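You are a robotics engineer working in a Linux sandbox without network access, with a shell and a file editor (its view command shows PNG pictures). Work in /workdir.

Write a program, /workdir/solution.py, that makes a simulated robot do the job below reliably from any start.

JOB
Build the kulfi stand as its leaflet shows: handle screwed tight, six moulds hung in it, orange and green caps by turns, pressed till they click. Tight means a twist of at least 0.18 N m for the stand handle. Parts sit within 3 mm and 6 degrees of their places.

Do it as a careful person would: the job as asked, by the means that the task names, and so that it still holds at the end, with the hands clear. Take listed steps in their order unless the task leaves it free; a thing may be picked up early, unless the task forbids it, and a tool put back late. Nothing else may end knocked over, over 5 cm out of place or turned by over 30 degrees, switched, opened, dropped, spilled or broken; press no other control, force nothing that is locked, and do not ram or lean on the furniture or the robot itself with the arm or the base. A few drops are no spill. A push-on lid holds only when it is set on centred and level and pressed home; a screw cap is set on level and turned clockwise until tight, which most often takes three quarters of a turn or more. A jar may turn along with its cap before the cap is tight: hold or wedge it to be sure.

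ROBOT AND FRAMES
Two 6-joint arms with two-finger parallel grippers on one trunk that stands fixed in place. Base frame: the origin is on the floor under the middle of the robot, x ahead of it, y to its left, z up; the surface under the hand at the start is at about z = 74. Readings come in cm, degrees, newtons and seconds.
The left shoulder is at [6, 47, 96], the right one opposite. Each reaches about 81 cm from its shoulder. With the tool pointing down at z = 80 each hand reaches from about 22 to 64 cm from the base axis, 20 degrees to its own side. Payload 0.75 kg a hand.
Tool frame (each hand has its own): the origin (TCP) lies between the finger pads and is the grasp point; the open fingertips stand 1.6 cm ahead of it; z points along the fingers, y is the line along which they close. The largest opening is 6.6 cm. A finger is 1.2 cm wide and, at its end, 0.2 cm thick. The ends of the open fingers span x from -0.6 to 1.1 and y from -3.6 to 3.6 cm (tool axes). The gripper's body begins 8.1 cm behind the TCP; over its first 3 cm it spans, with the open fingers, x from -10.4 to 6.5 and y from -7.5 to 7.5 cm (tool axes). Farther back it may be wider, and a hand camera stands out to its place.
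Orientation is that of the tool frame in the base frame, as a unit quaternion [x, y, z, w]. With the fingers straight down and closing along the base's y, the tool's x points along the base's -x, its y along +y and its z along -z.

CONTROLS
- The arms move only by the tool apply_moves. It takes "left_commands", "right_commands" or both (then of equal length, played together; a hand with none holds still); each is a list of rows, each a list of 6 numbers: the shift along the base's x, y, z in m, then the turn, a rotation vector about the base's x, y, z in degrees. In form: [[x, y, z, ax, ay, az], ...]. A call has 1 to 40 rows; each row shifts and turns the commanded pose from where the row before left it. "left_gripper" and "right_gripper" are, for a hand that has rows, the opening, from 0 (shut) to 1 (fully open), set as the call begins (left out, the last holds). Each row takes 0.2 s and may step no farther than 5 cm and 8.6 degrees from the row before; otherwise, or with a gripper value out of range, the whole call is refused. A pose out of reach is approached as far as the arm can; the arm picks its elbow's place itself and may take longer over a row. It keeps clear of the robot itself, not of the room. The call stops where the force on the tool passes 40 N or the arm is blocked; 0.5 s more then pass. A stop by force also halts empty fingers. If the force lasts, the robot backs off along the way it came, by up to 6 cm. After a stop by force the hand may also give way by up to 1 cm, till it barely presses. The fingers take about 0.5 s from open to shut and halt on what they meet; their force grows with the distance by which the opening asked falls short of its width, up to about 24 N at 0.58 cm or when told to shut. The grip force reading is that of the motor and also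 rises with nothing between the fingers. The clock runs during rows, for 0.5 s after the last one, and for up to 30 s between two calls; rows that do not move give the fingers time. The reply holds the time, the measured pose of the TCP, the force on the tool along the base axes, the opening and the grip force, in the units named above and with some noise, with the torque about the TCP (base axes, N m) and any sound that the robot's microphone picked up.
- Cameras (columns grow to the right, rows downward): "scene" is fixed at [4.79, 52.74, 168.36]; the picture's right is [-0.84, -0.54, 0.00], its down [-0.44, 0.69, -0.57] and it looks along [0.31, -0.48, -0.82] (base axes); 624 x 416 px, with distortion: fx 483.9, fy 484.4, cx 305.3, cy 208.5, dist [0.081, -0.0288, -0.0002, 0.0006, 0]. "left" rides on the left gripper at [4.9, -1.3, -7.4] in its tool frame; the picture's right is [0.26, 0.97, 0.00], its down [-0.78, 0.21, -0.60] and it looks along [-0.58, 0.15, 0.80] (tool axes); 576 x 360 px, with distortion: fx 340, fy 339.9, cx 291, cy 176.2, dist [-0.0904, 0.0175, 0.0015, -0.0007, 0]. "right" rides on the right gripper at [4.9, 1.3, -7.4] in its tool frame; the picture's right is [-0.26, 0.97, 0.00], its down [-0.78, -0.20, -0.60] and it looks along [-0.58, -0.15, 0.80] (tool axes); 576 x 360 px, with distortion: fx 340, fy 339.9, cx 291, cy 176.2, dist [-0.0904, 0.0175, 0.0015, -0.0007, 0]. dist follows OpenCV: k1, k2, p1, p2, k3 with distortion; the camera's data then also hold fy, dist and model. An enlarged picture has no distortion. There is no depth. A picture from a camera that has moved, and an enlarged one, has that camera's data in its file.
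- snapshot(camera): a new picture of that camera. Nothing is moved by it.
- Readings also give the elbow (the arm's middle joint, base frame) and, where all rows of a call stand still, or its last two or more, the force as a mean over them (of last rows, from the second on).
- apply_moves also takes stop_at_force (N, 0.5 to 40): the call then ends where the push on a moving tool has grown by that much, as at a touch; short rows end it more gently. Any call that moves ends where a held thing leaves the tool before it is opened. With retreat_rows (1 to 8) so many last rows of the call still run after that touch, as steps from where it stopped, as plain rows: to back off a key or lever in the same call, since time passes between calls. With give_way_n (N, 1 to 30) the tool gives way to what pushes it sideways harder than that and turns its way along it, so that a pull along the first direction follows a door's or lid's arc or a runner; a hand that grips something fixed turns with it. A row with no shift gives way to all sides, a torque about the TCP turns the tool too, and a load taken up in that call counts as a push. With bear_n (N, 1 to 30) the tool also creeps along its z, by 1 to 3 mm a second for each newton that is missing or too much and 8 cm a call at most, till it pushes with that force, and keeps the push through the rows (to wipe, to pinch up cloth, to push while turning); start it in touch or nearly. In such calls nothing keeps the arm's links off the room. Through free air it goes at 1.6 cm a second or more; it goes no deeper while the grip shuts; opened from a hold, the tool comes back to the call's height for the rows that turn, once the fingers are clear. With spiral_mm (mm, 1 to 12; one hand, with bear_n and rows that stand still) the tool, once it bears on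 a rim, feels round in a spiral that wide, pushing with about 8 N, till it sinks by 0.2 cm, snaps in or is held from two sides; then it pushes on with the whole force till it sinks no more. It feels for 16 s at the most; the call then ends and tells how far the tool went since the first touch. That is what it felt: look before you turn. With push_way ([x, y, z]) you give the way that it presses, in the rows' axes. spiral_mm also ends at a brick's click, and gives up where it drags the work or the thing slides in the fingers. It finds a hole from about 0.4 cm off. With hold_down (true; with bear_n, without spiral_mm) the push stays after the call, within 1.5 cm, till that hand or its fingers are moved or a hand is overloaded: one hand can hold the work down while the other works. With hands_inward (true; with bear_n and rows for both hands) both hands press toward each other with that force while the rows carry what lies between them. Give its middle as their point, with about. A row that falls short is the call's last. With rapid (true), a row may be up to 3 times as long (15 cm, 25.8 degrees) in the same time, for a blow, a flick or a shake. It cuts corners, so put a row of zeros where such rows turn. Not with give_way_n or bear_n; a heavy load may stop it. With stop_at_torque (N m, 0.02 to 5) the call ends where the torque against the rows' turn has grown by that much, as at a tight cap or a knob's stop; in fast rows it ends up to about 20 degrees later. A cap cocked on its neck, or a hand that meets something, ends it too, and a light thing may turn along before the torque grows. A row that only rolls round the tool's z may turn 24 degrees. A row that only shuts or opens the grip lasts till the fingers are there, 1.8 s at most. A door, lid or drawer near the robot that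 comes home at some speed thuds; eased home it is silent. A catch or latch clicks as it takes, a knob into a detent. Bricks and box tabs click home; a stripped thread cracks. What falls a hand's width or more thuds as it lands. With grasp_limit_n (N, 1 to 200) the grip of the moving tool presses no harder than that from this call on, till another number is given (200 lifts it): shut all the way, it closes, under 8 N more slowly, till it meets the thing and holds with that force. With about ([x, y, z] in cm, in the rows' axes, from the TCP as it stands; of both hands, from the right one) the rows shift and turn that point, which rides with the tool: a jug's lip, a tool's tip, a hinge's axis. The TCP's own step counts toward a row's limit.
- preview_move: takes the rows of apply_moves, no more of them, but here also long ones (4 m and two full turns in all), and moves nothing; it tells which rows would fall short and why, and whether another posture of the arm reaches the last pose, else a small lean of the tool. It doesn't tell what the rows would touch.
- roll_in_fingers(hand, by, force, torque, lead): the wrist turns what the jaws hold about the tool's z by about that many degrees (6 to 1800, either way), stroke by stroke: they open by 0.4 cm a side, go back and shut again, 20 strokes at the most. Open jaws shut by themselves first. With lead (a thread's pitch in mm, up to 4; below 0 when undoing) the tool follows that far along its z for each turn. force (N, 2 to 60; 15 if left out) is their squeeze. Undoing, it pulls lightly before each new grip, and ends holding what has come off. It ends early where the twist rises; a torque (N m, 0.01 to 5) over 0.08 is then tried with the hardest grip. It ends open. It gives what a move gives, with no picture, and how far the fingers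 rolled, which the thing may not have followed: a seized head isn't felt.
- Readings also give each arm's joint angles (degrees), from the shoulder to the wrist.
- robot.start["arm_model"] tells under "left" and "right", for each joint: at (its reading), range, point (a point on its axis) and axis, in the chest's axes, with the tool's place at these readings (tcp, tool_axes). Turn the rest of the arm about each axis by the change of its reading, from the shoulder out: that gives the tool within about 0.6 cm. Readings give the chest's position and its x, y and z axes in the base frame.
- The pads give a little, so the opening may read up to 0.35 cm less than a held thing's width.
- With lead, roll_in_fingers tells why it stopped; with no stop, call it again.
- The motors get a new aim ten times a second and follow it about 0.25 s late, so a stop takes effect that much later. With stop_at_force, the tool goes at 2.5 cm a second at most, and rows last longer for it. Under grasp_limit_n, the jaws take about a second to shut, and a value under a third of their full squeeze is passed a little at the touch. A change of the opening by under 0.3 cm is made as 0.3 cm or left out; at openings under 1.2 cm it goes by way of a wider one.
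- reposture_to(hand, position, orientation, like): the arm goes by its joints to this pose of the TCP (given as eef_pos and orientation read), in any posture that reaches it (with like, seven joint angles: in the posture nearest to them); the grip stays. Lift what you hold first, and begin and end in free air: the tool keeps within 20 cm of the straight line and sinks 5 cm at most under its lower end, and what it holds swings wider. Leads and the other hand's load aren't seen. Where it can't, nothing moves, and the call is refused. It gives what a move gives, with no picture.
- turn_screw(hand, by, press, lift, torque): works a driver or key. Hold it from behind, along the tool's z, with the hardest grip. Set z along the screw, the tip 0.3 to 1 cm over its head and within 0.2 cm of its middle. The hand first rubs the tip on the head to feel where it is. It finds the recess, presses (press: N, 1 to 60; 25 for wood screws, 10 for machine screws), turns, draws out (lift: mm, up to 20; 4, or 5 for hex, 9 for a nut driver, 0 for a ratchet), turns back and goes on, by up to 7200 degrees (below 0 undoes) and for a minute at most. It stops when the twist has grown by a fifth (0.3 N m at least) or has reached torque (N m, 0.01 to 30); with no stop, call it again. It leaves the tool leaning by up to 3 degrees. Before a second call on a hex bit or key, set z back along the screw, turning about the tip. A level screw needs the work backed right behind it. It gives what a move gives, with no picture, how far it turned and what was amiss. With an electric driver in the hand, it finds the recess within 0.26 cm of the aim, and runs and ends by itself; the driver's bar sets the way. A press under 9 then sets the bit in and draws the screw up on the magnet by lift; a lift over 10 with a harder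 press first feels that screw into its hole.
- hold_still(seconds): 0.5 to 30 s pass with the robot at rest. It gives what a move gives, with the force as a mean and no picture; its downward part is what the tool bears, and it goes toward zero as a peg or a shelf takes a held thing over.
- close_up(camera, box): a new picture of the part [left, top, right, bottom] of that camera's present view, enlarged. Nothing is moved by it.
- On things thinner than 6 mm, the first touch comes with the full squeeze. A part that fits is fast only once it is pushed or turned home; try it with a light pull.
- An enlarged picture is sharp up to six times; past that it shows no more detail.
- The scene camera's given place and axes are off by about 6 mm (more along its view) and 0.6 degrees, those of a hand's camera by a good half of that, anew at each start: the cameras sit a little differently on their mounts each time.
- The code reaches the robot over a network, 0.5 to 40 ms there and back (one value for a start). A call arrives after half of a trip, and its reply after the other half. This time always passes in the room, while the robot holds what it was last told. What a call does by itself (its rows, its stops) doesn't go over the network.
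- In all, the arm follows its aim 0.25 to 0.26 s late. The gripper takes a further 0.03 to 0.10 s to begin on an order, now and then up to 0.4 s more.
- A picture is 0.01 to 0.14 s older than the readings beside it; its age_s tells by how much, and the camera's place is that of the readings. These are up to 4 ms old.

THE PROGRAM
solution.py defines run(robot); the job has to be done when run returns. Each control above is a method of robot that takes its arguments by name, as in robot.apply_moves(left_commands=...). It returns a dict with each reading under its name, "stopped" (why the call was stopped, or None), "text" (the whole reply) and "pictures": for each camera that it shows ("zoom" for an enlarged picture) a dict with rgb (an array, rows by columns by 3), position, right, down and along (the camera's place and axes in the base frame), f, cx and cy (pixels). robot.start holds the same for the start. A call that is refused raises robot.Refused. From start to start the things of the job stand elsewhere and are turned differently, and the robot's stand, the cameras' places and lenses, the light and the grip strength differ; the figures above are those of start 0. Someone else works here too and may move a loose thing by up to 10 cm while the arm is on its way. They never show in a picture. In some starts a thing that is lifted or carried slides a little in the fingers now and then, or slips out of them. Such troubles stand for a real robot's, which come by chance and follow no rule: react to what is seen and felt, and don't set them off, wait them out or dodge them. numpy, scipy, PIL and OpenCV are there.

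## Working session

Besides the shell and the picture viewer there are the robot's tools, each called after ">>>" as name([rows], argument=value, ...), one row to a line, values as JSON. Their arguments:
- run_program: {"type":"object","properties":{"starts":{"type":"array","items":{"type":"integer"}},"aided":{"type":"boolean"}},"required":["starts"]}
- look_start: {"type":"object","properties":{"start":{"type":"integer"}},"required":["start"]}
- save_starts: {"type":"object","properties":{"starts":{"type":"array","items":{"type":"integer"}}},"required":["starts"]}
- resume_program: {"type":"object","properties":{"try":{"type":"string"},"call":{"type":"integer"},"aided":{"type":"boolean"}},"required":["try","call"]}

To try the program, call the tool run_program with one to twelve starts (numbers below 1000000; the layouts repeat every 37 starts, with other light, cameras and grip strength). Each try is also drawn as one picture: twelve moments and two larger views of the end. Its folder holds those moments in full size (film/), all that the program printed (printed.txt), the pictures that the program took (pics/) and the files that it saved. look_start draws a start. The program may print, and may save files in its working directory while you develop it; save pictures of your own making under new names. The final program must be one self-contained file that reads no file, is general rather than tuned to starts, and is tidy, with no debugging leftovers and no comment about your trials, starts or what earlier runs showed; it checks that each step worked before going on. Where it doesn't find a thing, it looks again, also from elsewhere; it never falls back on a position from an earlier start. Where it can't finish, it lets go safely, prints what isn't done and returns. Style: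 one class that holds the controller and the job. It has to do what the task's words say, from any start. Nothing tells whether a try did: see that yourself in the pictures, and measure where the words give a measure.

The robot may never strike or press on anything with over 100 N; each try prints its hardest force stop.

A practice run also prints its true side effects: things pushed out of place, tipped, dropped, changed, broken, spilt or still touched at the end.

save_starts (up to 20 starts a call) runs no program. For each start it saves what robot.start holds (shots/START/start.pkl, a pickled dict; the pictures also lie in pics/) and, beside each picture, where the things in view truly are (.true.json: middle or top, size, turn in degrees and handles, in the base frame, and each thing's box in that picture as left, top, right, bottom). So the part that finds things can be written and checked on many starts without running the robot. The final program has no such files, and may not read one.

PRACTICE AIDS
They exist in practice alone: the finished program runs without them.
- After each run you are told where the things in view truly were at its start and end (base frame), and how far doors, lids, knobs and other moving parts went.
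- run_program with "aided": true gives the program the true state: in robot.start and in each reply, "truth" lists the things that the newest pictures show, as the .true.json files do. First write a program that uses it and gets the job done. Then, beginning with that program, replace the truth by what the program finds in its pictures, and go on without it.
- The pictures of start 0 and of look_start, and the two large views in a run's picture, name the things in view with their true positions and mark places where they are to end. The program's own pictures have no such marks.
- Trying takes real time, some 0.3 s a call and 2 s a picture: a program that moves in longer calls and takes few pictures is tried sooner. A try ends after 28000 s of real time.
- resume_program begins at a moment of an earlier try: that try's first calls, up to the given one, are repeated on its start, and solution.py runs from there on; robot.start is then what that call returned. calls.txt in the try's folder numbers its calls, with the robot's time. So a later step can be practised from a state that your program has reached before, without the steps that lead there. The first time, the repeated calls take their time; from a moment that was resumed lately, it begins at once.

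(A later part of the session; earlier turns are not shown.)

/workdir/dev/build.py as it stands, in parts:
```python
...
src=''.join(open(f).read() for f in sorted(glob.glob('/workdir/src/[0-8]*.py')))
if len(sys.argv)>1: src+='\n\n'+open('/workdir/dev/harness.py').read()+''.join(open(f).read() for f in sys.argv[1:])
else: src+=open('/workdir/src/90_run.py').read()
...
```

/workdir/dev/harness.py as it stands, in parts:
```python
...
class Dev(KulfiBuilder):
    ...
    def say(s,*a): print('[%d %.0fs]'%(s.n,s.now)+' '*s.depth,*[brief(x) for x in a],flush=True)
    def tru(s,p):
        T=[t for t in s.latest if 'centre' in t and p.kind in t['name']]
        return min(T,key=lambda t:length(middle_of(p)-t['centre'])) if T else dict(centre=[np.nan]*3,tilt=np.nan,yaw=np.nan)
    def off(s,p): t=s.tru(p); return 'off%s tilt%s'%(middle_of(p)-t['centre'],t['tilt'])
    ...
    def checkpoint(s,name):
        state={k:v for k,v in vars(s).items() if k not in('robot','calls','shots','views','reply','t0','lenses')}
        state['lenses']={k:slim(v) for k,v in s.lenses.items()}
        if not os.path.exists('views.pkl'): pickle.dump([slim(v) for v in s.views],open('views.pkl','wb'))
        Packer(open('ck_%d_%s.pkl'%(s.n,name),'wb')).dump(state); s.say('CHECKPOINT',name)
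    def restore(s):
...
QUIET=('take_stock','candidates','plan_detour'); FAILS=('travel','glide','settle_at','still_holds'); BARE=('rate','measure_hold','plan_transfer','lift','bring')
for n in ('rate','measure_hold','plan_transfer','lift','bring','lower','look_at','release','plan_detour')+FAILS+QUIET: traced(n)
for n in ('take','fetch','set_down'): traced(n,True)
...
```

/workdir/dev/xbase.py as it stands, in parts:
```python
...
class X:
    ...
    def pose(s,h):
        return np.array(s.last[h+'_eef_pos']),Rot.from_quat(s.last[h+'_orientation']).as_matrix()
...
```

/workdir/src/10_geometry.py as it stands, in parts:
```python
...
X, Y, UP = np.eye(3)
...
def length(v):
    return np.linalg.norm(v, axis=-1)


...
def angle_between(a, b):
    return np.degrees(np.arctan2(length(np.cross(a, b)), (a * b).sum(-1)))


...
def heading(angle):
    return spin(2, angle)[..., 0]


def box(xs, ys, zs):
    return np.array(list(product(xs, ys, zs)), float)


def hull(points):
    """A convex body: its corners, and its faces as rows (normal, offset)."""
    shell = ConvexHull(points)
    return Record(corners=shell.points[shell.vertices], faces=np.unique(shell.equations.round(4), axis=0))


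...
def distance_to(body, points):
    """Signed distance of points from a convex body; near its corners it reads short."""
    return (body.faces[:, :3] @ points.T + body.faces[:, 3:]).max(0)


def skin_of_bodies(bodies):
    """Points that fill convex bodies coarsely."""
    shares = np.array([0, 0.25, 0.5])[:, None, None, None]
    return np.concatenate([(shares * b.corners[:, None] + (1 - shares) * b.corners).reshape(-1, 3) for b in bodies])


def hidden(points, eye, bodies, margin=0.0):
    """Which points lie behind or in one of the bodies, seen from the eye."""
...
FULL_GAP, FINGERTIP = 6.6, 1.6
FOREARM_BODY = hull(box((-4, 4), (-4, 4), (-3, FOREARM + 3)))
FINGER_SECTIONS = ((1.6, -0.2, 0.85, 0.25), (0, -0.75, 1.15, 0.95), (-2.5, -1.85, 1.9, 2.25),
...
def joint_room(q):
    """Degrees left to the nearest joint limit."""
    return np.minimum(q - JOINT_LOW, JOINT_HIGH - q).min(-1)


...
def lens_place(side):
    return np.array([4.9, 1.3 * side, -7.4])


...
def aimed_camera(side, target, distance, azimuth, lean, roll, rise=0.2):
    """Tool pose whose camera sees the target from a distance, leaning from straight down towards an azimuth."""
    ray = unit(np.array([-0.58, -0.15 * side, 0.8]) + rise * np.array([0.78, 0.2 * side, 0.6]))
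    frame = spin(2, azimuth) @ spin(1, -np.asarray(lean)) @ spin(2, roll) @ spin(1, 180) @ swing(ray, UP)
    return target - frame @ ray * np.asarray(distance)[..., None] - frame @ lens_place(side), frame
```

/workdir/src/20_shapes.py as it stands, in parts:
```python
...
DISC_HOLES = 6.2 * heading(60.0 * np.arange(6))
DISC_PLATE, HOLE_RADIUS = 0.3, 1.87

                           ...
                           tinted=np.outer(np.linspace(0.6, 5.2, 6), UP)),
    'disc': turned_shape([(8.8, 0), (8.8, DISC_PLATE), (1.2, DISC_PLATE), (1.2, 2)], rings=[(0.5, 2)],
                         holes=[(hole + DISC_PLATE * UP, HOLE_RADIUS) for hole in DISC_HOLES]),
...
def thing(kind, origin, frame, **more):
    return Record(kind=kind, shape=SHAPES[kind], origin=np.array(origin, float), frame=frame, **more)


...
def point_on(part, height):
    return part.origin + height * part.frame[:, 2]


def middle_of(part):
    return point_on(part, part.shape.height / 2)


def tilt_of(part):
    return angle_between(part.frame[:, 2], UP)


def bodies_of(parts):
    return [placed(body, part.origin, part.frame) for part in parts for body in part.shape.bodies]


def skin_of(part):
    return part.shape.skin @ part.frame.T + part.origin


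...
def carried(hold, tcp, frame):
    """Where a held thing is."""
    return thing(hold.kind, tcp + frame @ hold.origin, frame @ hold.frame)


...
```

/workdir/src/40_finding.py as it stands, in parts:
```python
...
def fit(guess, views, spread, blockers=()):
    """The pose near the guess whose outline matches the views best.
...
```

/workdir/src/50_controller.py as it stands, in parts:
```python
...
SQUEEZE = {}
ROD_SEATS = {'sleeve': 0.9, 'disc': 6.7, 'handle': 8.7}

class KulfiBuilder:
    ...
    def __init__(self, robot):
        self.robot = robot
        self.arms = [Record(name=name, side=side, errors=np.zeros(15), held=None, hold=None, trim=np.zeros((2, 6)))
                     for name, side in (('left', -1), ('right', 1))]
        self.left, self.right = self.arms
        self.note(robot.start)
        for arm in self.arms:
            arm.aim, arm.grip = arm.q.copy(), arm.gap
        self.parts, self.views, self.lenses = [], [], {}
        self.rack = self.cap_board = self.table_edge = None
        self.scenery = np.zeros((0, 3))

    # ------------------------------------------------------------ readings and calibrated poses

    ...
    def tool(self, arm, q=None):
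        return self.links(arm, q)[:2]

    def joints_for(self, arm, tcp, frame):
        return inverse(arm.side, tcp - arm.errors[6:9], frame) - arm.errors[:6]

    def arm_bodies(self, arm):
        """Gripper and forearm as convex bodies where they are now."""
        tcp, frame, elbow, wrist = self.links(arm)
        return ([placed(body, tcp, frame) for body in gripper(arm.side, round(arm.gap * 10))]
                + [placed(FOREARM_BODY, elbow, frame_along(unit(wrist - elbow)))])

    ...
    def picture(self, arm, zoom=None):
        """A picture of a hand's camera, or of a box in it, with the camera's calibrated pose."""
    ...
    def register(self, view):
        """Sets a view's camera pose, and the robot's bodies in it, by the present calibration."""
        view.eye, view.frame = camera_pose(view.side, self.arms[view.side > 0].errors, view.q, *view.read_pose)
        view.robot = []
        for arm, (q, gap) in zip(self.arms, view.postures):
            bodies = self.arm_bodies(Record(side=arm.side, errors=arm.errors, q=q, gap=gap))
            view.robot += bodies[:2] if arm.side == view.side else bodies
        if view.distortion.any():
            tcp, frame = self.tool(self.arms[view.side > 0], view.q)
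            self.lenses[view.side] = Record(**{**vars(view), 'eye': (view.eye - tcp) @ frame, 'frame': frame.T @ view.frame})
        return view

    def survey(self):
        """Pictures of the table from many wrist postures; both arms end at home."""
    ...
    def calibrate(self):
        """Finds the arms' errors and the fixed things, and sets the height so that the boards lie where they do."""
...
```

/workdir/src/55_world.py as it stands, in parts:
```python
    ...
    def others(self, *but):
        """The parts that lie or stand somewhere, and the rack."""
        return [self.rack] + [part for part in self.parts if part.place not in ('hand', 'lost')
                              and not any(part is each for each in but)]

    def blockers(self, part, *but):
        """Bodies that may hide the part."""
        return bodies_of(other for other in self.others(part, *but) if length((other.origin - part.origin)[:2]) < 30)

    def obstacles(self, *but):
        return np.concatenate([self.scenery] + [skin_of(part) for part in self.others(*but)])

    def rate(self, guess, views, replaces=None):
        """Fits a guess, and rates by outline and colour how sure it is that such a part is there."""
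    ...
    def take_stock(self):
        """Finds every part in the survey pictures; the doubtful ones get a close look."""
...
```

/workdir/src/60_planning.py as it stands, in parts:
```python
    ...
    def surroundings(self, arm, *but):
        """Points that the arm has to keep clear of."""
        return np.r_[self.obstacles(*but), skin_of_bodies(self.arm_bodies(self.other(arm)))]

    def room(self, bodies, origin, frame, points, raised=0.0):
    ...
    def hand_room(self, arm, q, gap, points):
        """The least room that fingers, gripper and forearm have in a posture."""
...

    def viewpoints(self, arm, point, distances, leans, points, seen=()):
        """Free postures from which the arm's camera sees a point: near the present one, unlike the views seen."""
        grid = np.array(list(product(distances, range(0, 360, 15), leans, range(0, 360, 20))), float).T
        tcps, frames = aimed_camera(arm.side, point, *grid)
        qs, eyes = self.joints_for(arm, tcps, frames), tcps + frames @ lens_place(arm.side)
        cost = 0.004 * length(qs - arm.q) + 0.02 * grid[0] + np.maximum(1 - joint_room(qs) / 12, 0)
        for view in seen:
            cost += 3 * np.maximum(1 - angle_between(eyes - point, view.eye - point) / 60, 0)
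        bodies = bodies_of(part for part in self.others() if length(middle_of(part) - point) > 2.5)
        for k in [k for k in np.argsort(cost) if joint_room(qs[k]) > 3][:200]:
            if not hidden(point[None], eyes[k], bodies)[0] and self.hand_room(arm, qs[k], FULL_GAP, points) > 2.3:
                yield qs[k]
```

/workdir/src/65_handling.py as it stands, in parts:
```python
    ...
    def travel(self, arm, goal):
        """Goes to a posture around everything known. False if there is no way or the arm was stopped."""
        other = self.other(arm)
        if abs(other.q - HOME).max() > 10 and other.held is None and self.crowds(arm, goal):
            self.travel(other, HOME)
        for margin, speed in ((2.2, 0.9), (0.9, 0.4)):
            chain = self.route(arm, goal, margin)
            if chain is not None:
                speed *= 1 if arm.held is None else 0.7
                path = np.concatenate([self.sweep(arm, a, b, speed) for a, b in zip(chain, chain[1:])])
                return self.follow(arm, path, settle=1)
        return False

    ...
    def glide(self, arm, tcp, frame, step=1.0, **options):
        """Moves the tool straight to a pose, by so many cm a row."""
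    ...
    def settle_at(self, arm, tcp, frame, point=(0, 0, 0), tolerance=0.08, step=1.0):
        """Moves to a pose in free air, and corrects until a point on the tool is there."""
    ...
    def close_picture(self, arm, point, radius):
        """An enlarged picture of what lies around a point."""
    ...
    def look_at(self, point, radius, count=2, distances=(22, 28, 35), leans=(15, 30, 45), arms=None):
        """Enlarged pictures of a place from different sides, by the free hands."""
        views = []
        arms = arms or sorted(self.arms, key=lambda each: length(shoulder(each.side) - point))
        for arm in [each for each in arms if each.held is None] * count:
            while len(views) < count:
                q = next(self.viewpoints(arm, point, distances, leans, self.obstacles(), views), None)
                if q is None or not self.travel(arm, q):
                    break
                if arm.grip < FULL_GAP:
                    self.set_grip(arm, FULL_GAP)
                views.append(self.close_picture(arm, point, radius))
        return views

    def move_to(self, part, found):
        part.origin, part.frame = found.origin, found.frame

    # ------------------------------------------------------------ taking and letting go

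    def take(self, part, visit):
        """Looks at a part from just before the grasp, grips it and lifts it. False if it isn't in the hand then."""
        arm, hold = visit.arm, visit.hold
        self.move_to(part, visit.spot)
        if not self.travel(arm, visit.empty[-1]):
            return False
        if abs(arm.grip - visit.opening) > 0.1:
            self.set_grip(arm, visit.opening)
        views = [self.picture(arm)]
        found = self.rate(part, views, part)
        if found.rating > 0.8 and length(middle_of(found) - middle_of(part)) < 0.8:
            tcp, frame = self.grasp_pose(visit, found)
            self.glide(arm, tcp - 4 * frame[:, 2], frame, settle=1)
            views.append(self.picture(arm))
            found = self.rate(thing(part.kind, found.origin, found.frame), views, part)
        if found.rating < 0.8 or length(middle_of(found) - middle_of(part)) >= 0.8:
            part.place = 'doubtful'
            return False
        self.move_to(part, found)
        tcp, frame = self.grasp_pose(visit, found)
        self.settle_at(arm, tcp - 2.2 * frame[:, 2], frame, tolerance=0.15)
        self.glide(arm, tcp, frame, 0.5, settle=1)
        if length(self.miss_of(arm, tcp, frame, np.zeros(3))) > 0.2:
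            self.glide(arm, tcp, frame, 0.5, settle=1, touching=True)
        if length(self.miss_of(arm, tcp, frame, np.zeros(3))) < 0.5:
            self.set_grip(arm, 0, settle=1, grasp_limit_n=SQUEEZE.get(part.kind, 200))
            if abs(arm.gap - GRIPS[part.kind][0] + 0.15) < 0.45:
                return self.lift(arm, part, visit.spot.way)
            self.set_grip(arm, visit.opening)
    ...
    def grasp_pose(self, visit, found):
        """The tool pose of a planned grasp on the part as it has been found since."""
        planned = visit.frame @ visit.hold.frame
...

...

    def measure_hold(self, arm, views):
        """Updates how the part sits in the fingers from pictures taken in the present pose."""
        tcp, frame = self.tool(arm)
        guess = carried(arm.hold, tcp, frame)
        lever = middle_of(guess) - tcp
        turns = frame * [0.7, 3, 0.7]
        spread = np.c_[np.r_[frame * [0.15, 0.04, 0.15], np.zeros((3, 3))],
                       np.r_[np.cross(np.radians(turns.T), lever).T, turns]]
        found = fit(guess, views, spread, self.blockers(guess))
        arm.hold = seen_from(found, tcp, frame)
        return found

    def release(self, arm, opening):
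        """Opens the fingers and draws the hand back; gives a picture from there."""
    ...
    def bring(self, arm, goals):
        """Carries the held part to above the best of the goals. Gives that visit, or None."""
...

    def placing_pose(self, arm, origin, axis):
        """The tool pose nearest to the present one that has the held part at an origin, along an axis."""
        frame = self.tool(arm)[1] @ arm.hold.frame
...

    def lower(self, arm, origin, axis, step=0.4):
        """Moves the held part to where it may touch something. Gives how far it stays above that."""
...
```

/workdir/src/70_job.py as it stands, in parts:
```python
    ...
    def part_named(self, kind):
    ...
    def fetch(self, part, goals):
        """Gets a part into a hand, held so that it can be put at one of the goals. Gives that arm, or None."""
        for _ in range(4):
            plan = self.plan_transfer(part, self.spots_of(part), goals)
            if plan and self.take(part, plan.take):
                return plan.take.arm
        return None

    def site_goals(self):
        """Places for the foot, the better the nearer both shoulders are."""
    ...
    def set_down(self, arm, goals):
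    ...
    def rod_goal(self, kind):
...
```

View /workdir/tmp/a.png

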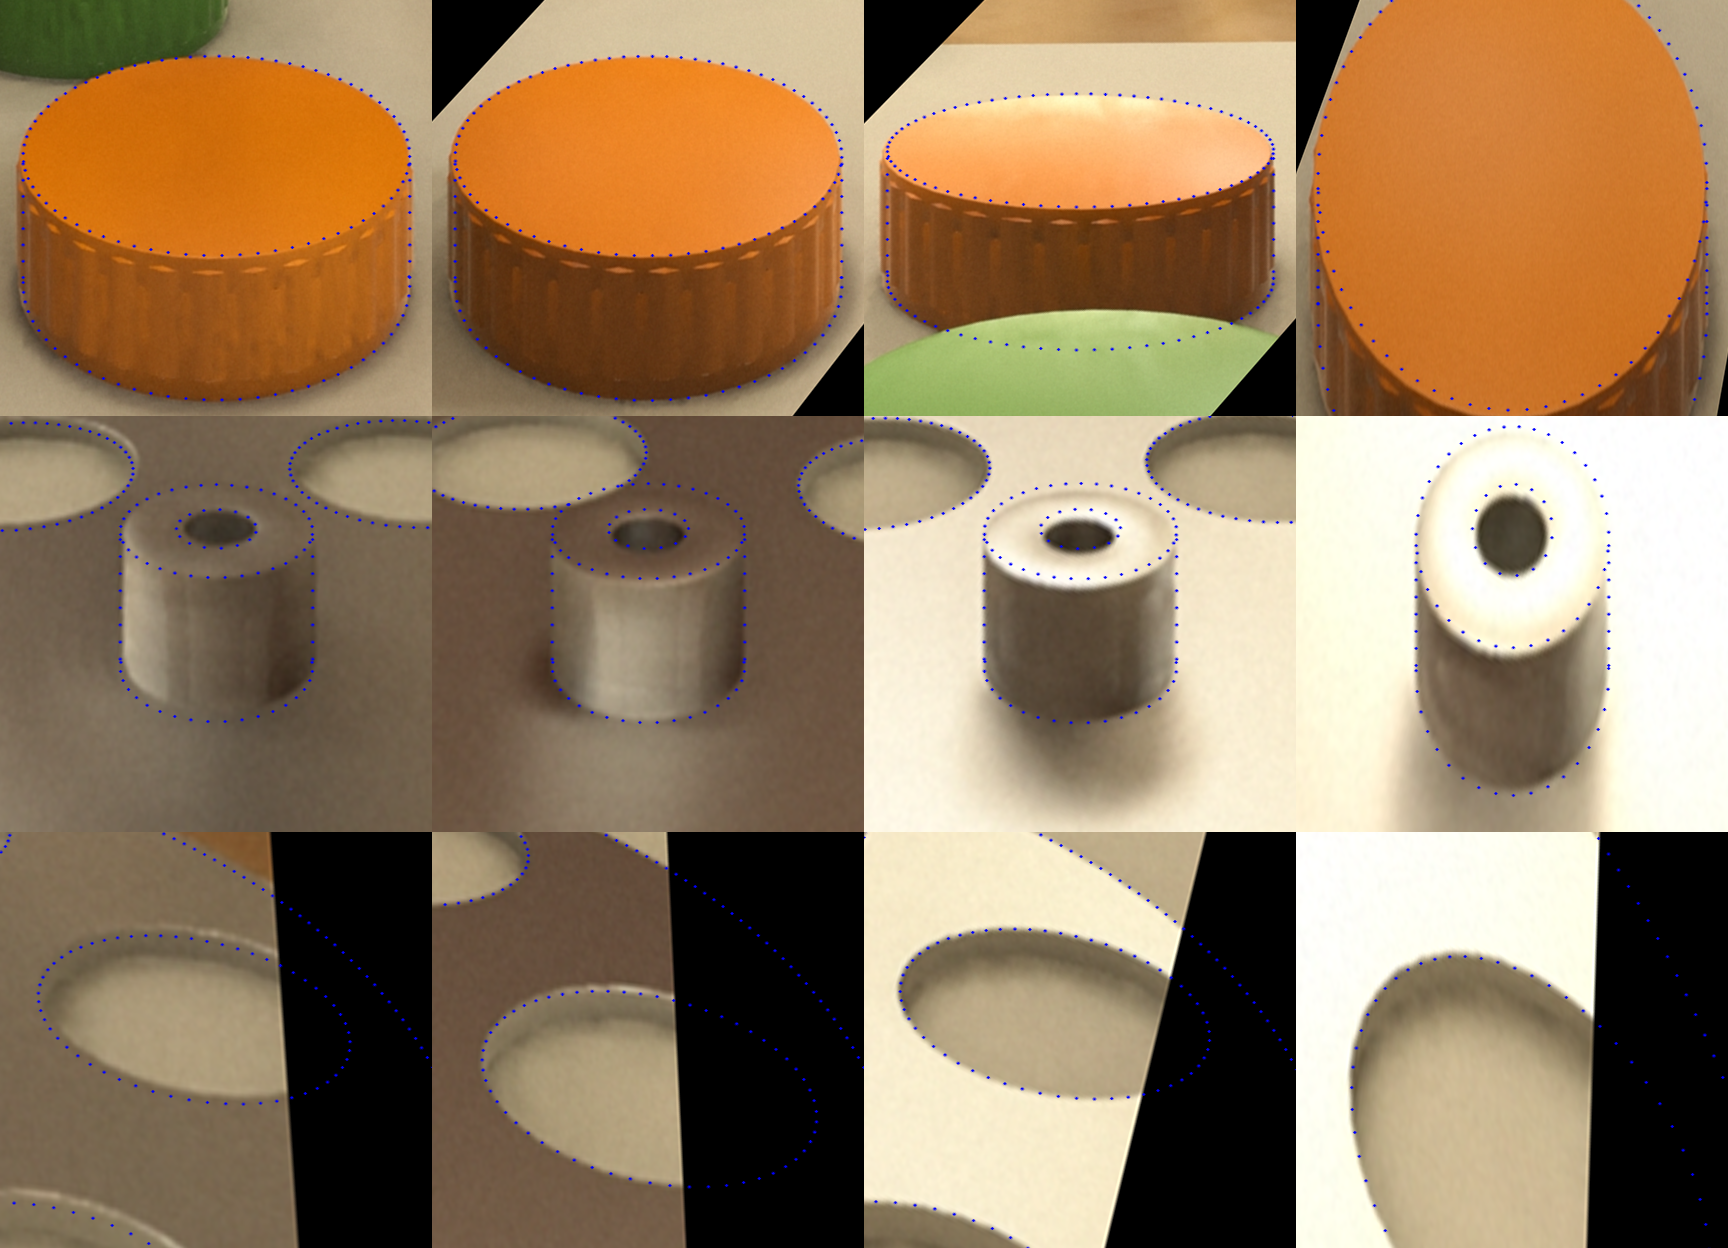

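```bash
cd /workdir; python3 - <<'E'
p='src/20_shapes.py'; s=open(p).read()
s=s.replace("DISC_PLATE, HOLE_RADIUS = 0.3, 1.87","DISC_PLATE, HOLE_RADIUS = 0.38, 1.88").replace("rings=[(0.5, 2)]","rings=[(0.44, 2)]")
open(p,'w').write(s)
p='src/10_geometry.py'; s=open(p).read()
s=s.replace("FOREARM_BODY =","PLATFORM = hull(box((-20, 17), (-65, 65), (70, 82)))\nFOREARM_BODY =")
open(p,'w').write(s)
p='src/50_controller.py'; s=open(p).read()
s=s.replace("        view.robot = []\n","        view.robot = [PLATFORM]\n").replace("{'sleeve': 0.9, 'disc': 6.7, 'handle': 8.7}","{'sleeve': 1.2, 'disc': 7.0, 'handle': 9.0}")
open(p,'w').write(s)
p='src/60_planning.py'; s=open(p).read()
a=s.index("    def viewpoints")
s=s[:a]+'''    def viewpoint(self, arm, point, distances, leans, seen=()):
        """A free posture from which the arm's camera sees a point: near the present one, unlike the views seen."""
        grid = np.array(list(product(distances, range(0, 360, 15), leans, range(0, 360, 20))), float).T
        tcps, frames = aimed_camera(arm.side, point, *grid)
        qs, eyes = self.joints_for(arm, tcps, frames), tcps + frames @ lens_place(arm.side)
        cost = (0.004 * length(qs - arm.q) + 0.02 * grid[0] + np.maximum(1 - joint_room(qs) / 12, 0)
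                + 0.15 * self.chance.random(len(qs)))
        for view in seen:
            cost += 4 * np.maximum(1 - angle_between(eyes - point, view.eye - point) / 70, 0)
        other = self.other(arm)
        bodies = [body for body in bodies_of(self.others()) if distance_to(body, point[None])[0] > 1.2] + [PLATFORM]
        bodies += self.arm_bodies(other)[2:] if other.held else []
        points = self.surroundings(arm) if other.held else self.obstacles()
        probes = point + 1.2 * np.r_[np.zeros((1, 3)), heading(90.0 * np.arange(4)), [UP]]
        for k in [k for k in np.argsort(cost) if joint_room(qs[k]) > 3][:400]:
            if hidden(probes, eyes[k], bodies).sum() < 2 and self.hand_room(arm, qs[k], FULL_GAP, points) > 2.3:
                return qs[k]
        return None
'''
s=s.replace('''        return np.r_[self.obstacles(*but), skin_of_bodies(self.arm_bodies(self.other(arm)))]
''','''        other = self.other(arm)
        load = [skin_of(carried(other.hold, *self.tool(other)))] if other.held else []
        return np.concatenate([self.obstacles(*but), skin_of_bodies(self.arm_bodies(other)), *load])
''')
open(p,'w').write(s)
p='src/50_controller.py'; s=open(p).read()
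s=s.replace("        self.scenery = np.zeros((0, 3))\n","        self.scenery = np.zeros((0, 3))\n        self.chance = np.random.default_rng(0)\n")
open(p,'w').write(s)
p='src/65_handling.py'; s=open(p).read()
s=s.replace("q = next(self.viewpoints(arm, point, distances, leans, self.obstacles(), views), None)","q = self.viewpoint(arm, point, distances, leans, views)")
s=s.replace('''        found = self.rate(part, views, part)
        if found.rating > 0.8 and length(middle_of(found) - middle_of(part)) < 0.8:
            tcp, frame = self.grasp_pose(visit, found)
            self.glide(arm, tcp - 4 * frame[:, 2], frame, settle=1)
            views.append(self.picture(arm))
            found = self.rate(thing(part.kind, found.origin, found.frame), views, part)
        if found.rating < 0.8 or length(middle_of(found) - middle_of(part)) >= 0.8:
            part.place = 'doubtful'
            return False
        self.move_to(part, found)
        tcp, frame = self.grasp_pose(visit, found)
''','''        seen = self.remeasure(part, views)
        if not seen and part.place != 'confirmed':
            part.place = 'doubtful'
            return False
        tcp, frame = self.grasp_pose(visit, part)
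        if seen and self.glide(arm, tcp - 4 * frame[:, 2], frame, settle=1):
            self.remeasure(part, views + [self.picture(arm)])
            tcp, frame = self.grasp_pose(visit, part)
''')
s=s.replace('''    def move_to(self, part, found):
        part.origin, part.frame = found.origin, found.frame
''','''    def move_to(self, part, found):
        part.origin, part.frame = found.origin, found.frame

    def remeasure(self, part, views, within=0.8):
        """Updates a part's pose if the views show it about where it is thought to be."""
        found = self.rate(part, views, part)
        if found.rating < 0.8 or length(middle_of(found) - middle_of(part)) > within:
            return False
        self.move_to(part, found)
        return True

    def confirm(self, part):
        """Looks at a part from two sides. It counts as lost if it isn't there."""
        before = middle_of(part)
        if not self.remeasure(part, self.look_at(before, 4 + part.shape.profile[:, 0].max()), 2.0):
            part.place = 'lost'
        else:
            part.place = 'confirmed' if length(middle_of(part) - before) < 0.8 else 'loose'
''')
s=s.replace('''    def measure_hold(self, arm, views):
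        """Updates how the part sits in the fingers from pictures taken in the present pose."""''','''    def measure_hold(self, arm, views, shifts=(0.15, 0.04, 0.15)):
        """Updates how the part sits in the fingers from pictures taken in the present pose."""''').replace("frame * [0.15, 0.04, 0.15]","frame * shifts")
open(p,'w').write(s)
p='src/70_job.py'; s=open(p).read()
s=s.replace("        for _ in range(4):\n            plan =","        for _ in range(4):\n            if part.place == 'doubtful':\n                self.confirm(part)\n            plan =")
s+='''
    def sight(self, arm, target, point):
        """Measures the held part and the part that it goes on in the same pictures, taken by the other hand."""
        views = self.look_at(point, 5, 2, (26, 33, 42), (55, 64, 72), [self.other(arm)])
        load = carried(arm.hold, *self.tool(arm))
        found = fit(target, views, np.diag([0.25, 0.25, 0.2, 0.3, 0.3, 0.5]), self.blockers(target) + bodies_of([load]))
        held = self.measure_hold(arm, views, (0.25, 0.25, 0.25))
        self.move_to(target, found)
        return found, held
'''
open(p,'w').write(s)
p='dev/harness.py'; s=open(p).read()
s=s.replace("'lower','look_at'","'lower','sight','confirm','look_at'")
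open(p,'w').write(s)
E
cat > dev/x3.py <<'E'
def state(d,arm): return 'tcp%s gap%.2f F%s T%s'%(d.tool(arm)[0],arm.gap,arm.force,d.reply[arm.name+'_ft_torque'])
def thread(d,kind):
    part=d.part_named(kind); foot=d.part_named('foot')
    arm=d.fetch(part,[d.rod_goal(kind)])
    if not arm: return
    d.say('hold',arm.hold.origin,arm.hold.frame[:,2]); d.measure_hold(arm,[d.picture(arm)]); d.say('hold',arm.hold.origin,arm.hold.frame[:,2])
    goal=d.rod_goal(kind); visit=d.bring(arm,[goal])
    if not visit: return
    d.measure_hold(arm,[d.picture(arm)]); d.say('hold',arm.hold.origin,arm.hold.frame[:,2],'foot',d.off(foot))
    tip=point_on(foot,10.2)
    d.settle_at(arm,*d.placing_pose(arm,tip+2.2*UP,UP),point=arm.hold.origin)
    target=d.part_named('disc') if kind=='handle' else foot
    f,h=d.sight(arm,target,tip+1.5*UP); d.say(d.off(f),f.supports,h.supports)
    if kind=='handle': tip=point_on(target,3.2)
    else: tip=point_on(foot,10.2)
    d.say('seen error',h.origin-tip,'tilt',tilt_of(h))
    d.settle_at(arm,*d.placing_pose(arm,tip+0.6*UP,UP),point=arm.hold.origin,tolerance=.06,step=.4)
    c=carried(arm.hold,*d.tool(arm)); d.close_picture(d.other(arm),tip,3)
    d.say('hover',c.origin-tip,'true',np.array(d.tru(c)['centre'])-d.tru(foot)['centre']); d.checkpoint('hover'+kind)
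    d.lower(arm,tip-0.8*UP,UP,0.25); d.say(carried(arm.hold,*d.tool(arm)).origin-tip,state(d,arm)); d.close_picture(d.other(arm),tip,3)
    if carried(arm.hold,*d.tool(arm)).origin[2]>tip[2]-0.45 and kind!='handle': d.say('blocked'); return arm
    seat=tip-(10.2-ROD_SEATS[kind])*UP
    if kind!='handle':
        d.lower(arm,seat+1*UP,UP,.6); d.say(state(d,arm))
    d.lower(arm,seat-0.2*UP,UP,0.3); d.say(state(d,arm))
    d.release(arm,visit.opening); v=d.close_picture(d.other(arm),tip,6); d.say(d.off(part),d.tru(part),d.off(foot));  part.place='fitted'
    return arm
def experiment(d):
    at=d.restore()
    if not at:
        d.survey(); d.calibrate(); d.take_stock(); d.checkpoint('stock')
    foot=d.part_named('foot'); goals=d.site_goals(); d.say(goals)
    arm=d.fetch(foot,goals); d.set_down(arm,goals); foot.place='fitted'
    d.checkpoint('foot')
    for kind in('sleeve','disc','handle'):
        arm=thread(d,kind)
        if not arm or arm.held: return
        d.checkpoint(kind)
E
python3 dev/build.py dev/x3.py
```

```text
(no output)
```

>>> run_program(starts=[1,27], aided=true)

```text
start 1: the program ran to its end; ended at 193 s after 183 calls; force stops 0; side effects: none; picture: runs/016_start1/film.png
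truly, at the start (base frame, cm): kulfi stand foot middle [34.2, -8.6, 79.1], turned 2.0 degrees; black sleeve middle [55.6, 7.4, 76.9], turned -61.0 degrees; holed disc middle [50.5, -35.1, 75.8], turned -88.0 degrees; kulfi mould middle [41.4, 32.8, 79.1], turned 159.0 degrees; kulfi mould middle [45.0, 25.0, 79.5], turned 90.0 degrees; kulfi mould middle [53.0, 25.0, 79.5], turned 90.0 degrees; kulfi mould middle [28.3, 22.6, 79.1], turned 53.0 degrees; kulfi mould middle [45.0, 17.0, 79.5], turned 90.0 degrees; kulfi mould middle [53.0, 17.0, 79.5], turned 90.0 degrees; stand handle middle [24.0, 17.6, 75.7], turned 129.0 degrees; orange cap middle [24.5, -25.7, 75.3], turned -92.0 degrees; green cap middle [26.6, -46.3, 75.5], turned 120.0 degrees; orange cap middle [25.3, -35.6, 75.4], turned 98.0 degrees; green cap middle [31.2, -21.7, 75.3], turned 5.0 degrees; orange cap middle [37.0, -35.4, 75.6], turned 92.0 degrees; green cap middle [37.2, -43.2, 75.6], turned 92.0 degrees
truly, at the end (base frame, cm): kulfi stand foot middle [28.0, -0.1, 79.1], turned 22.0 degrees; black sleeve middle [28.1, -0.1, 78.1], turned -125.0 degrees; holed disc middle [50.5, -35.1, 75.8], turned -88.0 degrees; kulfi mould middle [41.4, 32.8, 79.1], turned 159.0 degrees; kulfi mould middle [45.0, 25.0, 79.5], turned 90.0 degrees; kulfi mould middle [53.0, 25.0, 79.5], turned 90.0 degrees; kulfi mould middle [28.3, 22.6, 79.1], turned 53.0 degrees; kulfi mould middle [45.0, 17.0, 79.5], turned 90.0 degrees; kulfi mould middle [53.0, 17.0, 79.5], turned 90.0 degrees; stand handle middle [24.0, 17.6, 75.7], turned 129.0 degrees; orange cap middle [24.5, -25.7, 75.3], turned -92.0 degrees; green cap middle [26.6, -46.3, 75.5], turned 120.0 degrees; orange cap middle [25.3, -35.6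, 75.4], turned 98.0 degrees; green cap middle [31.2, -21.7, 75.3], turned 5.0 degrees; orange cap middle [37.0, -35.4, 75.6], turned 92.0 degrees; green cap middle [37.2, -43.2, 75.6], turned 92.0 degrees

start 27: the program ran to its end; ended at 129 s after 114 calls; force stops 1, the hardest at 40 N; side effects: kulfi base is still touched; picture: runs/016_start27/film.png
truly, at the start (base frame, cm): kulfi stand foot middle [58.2, 9.8, 79.1], turned 35.0 degrees; black sleeve middle [68.9, 49.8, 76.9], turned 80.0 degrees; holed disc middle [58.0, -20.0, 75.8], turned -90.0 degrees; kulfi mould middle [45.8, 39.7, 79.5], turned 90.0 degrees; kulfi mould middle [53.8, 39.7, 79.5], turned 90.0 degrees; kulfi mould middle [70.1, 40.9, 76.0], turned -98.0 degrees; kulfi mould middle [50.1, 24.8, 79.1], turned -166.0 degrees; kulfi mould middle [53.8, 31.7, 79.5], turned 90.0 degrees; kulfi mould middle [62.3, 25.4, 79.1], turned 135.0 degrees; stand handle middle [40.0, 22.0, 75.7], turned -33.0 degrees; orange cap middle [37.1, -6.8, 75.4], turned 114.0 degrees; green cap middle [34.6, -30.3, 75.6], turned 114.0 degrees; orange cap middle [32.0, -16.0, 75.3], turned 57.0 degrees; green cap middle [50.6, -6.7, 75.4], turned 85.0 degrees; orange cap middle [44.5, -20.0, 75.6], turned 90.0 degrees; green cap middle [44.5, -27.8, 75.6], turned 90.0 degrees
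truly, at the end (base frame, cm): kulfi stand foot middle [55.8, 11.3, 79.1], turned 34.0 degrees; black sleeve middle [68.9, 49.8, 76.9], turned 80.0 degrees; holed disc middle [58.0, -20.0, 75.8], turned -90.0 degrees; kulfi mould middle [45.8, 39.7, 79.5], turned 90.0 degrees; kulfi mould middle [53.8, 39.7, 79.5], turned 90.0 degrees; kulfi mould middle [70.1, 40.9, 76.0], turned -98.0 degrees; kulfi mould middle [50.1, 24.8, 79.1], turned -166.0 degrees; kulfi mould middle [53.8, 31.7, 79.5], turned 90.0 degrees; kulfi mould middle [62.3, 25.4, 79.1], turned 135.0 degrees; stand handle middle [40.0, 22.0, 75.7], turned -33.0 degrees; orange cap middle [37.1, -6.8, 75.4], turned 114.0 degrees; green cap middle [34.6, -30.3, 75.6], turned 114.0 degrees; orange cap middle [32.0, -16.0, 75.3], turned 57.0 degrees; green cap middle [50.6, -6.7, 75.4], turned 85.0 degrees; orange cap middle [44.5, -20.0, 75.6], turned 90.0 degrees; green cap middle [44.5, -27.8, 75.6], turned 90.0 degrees
```

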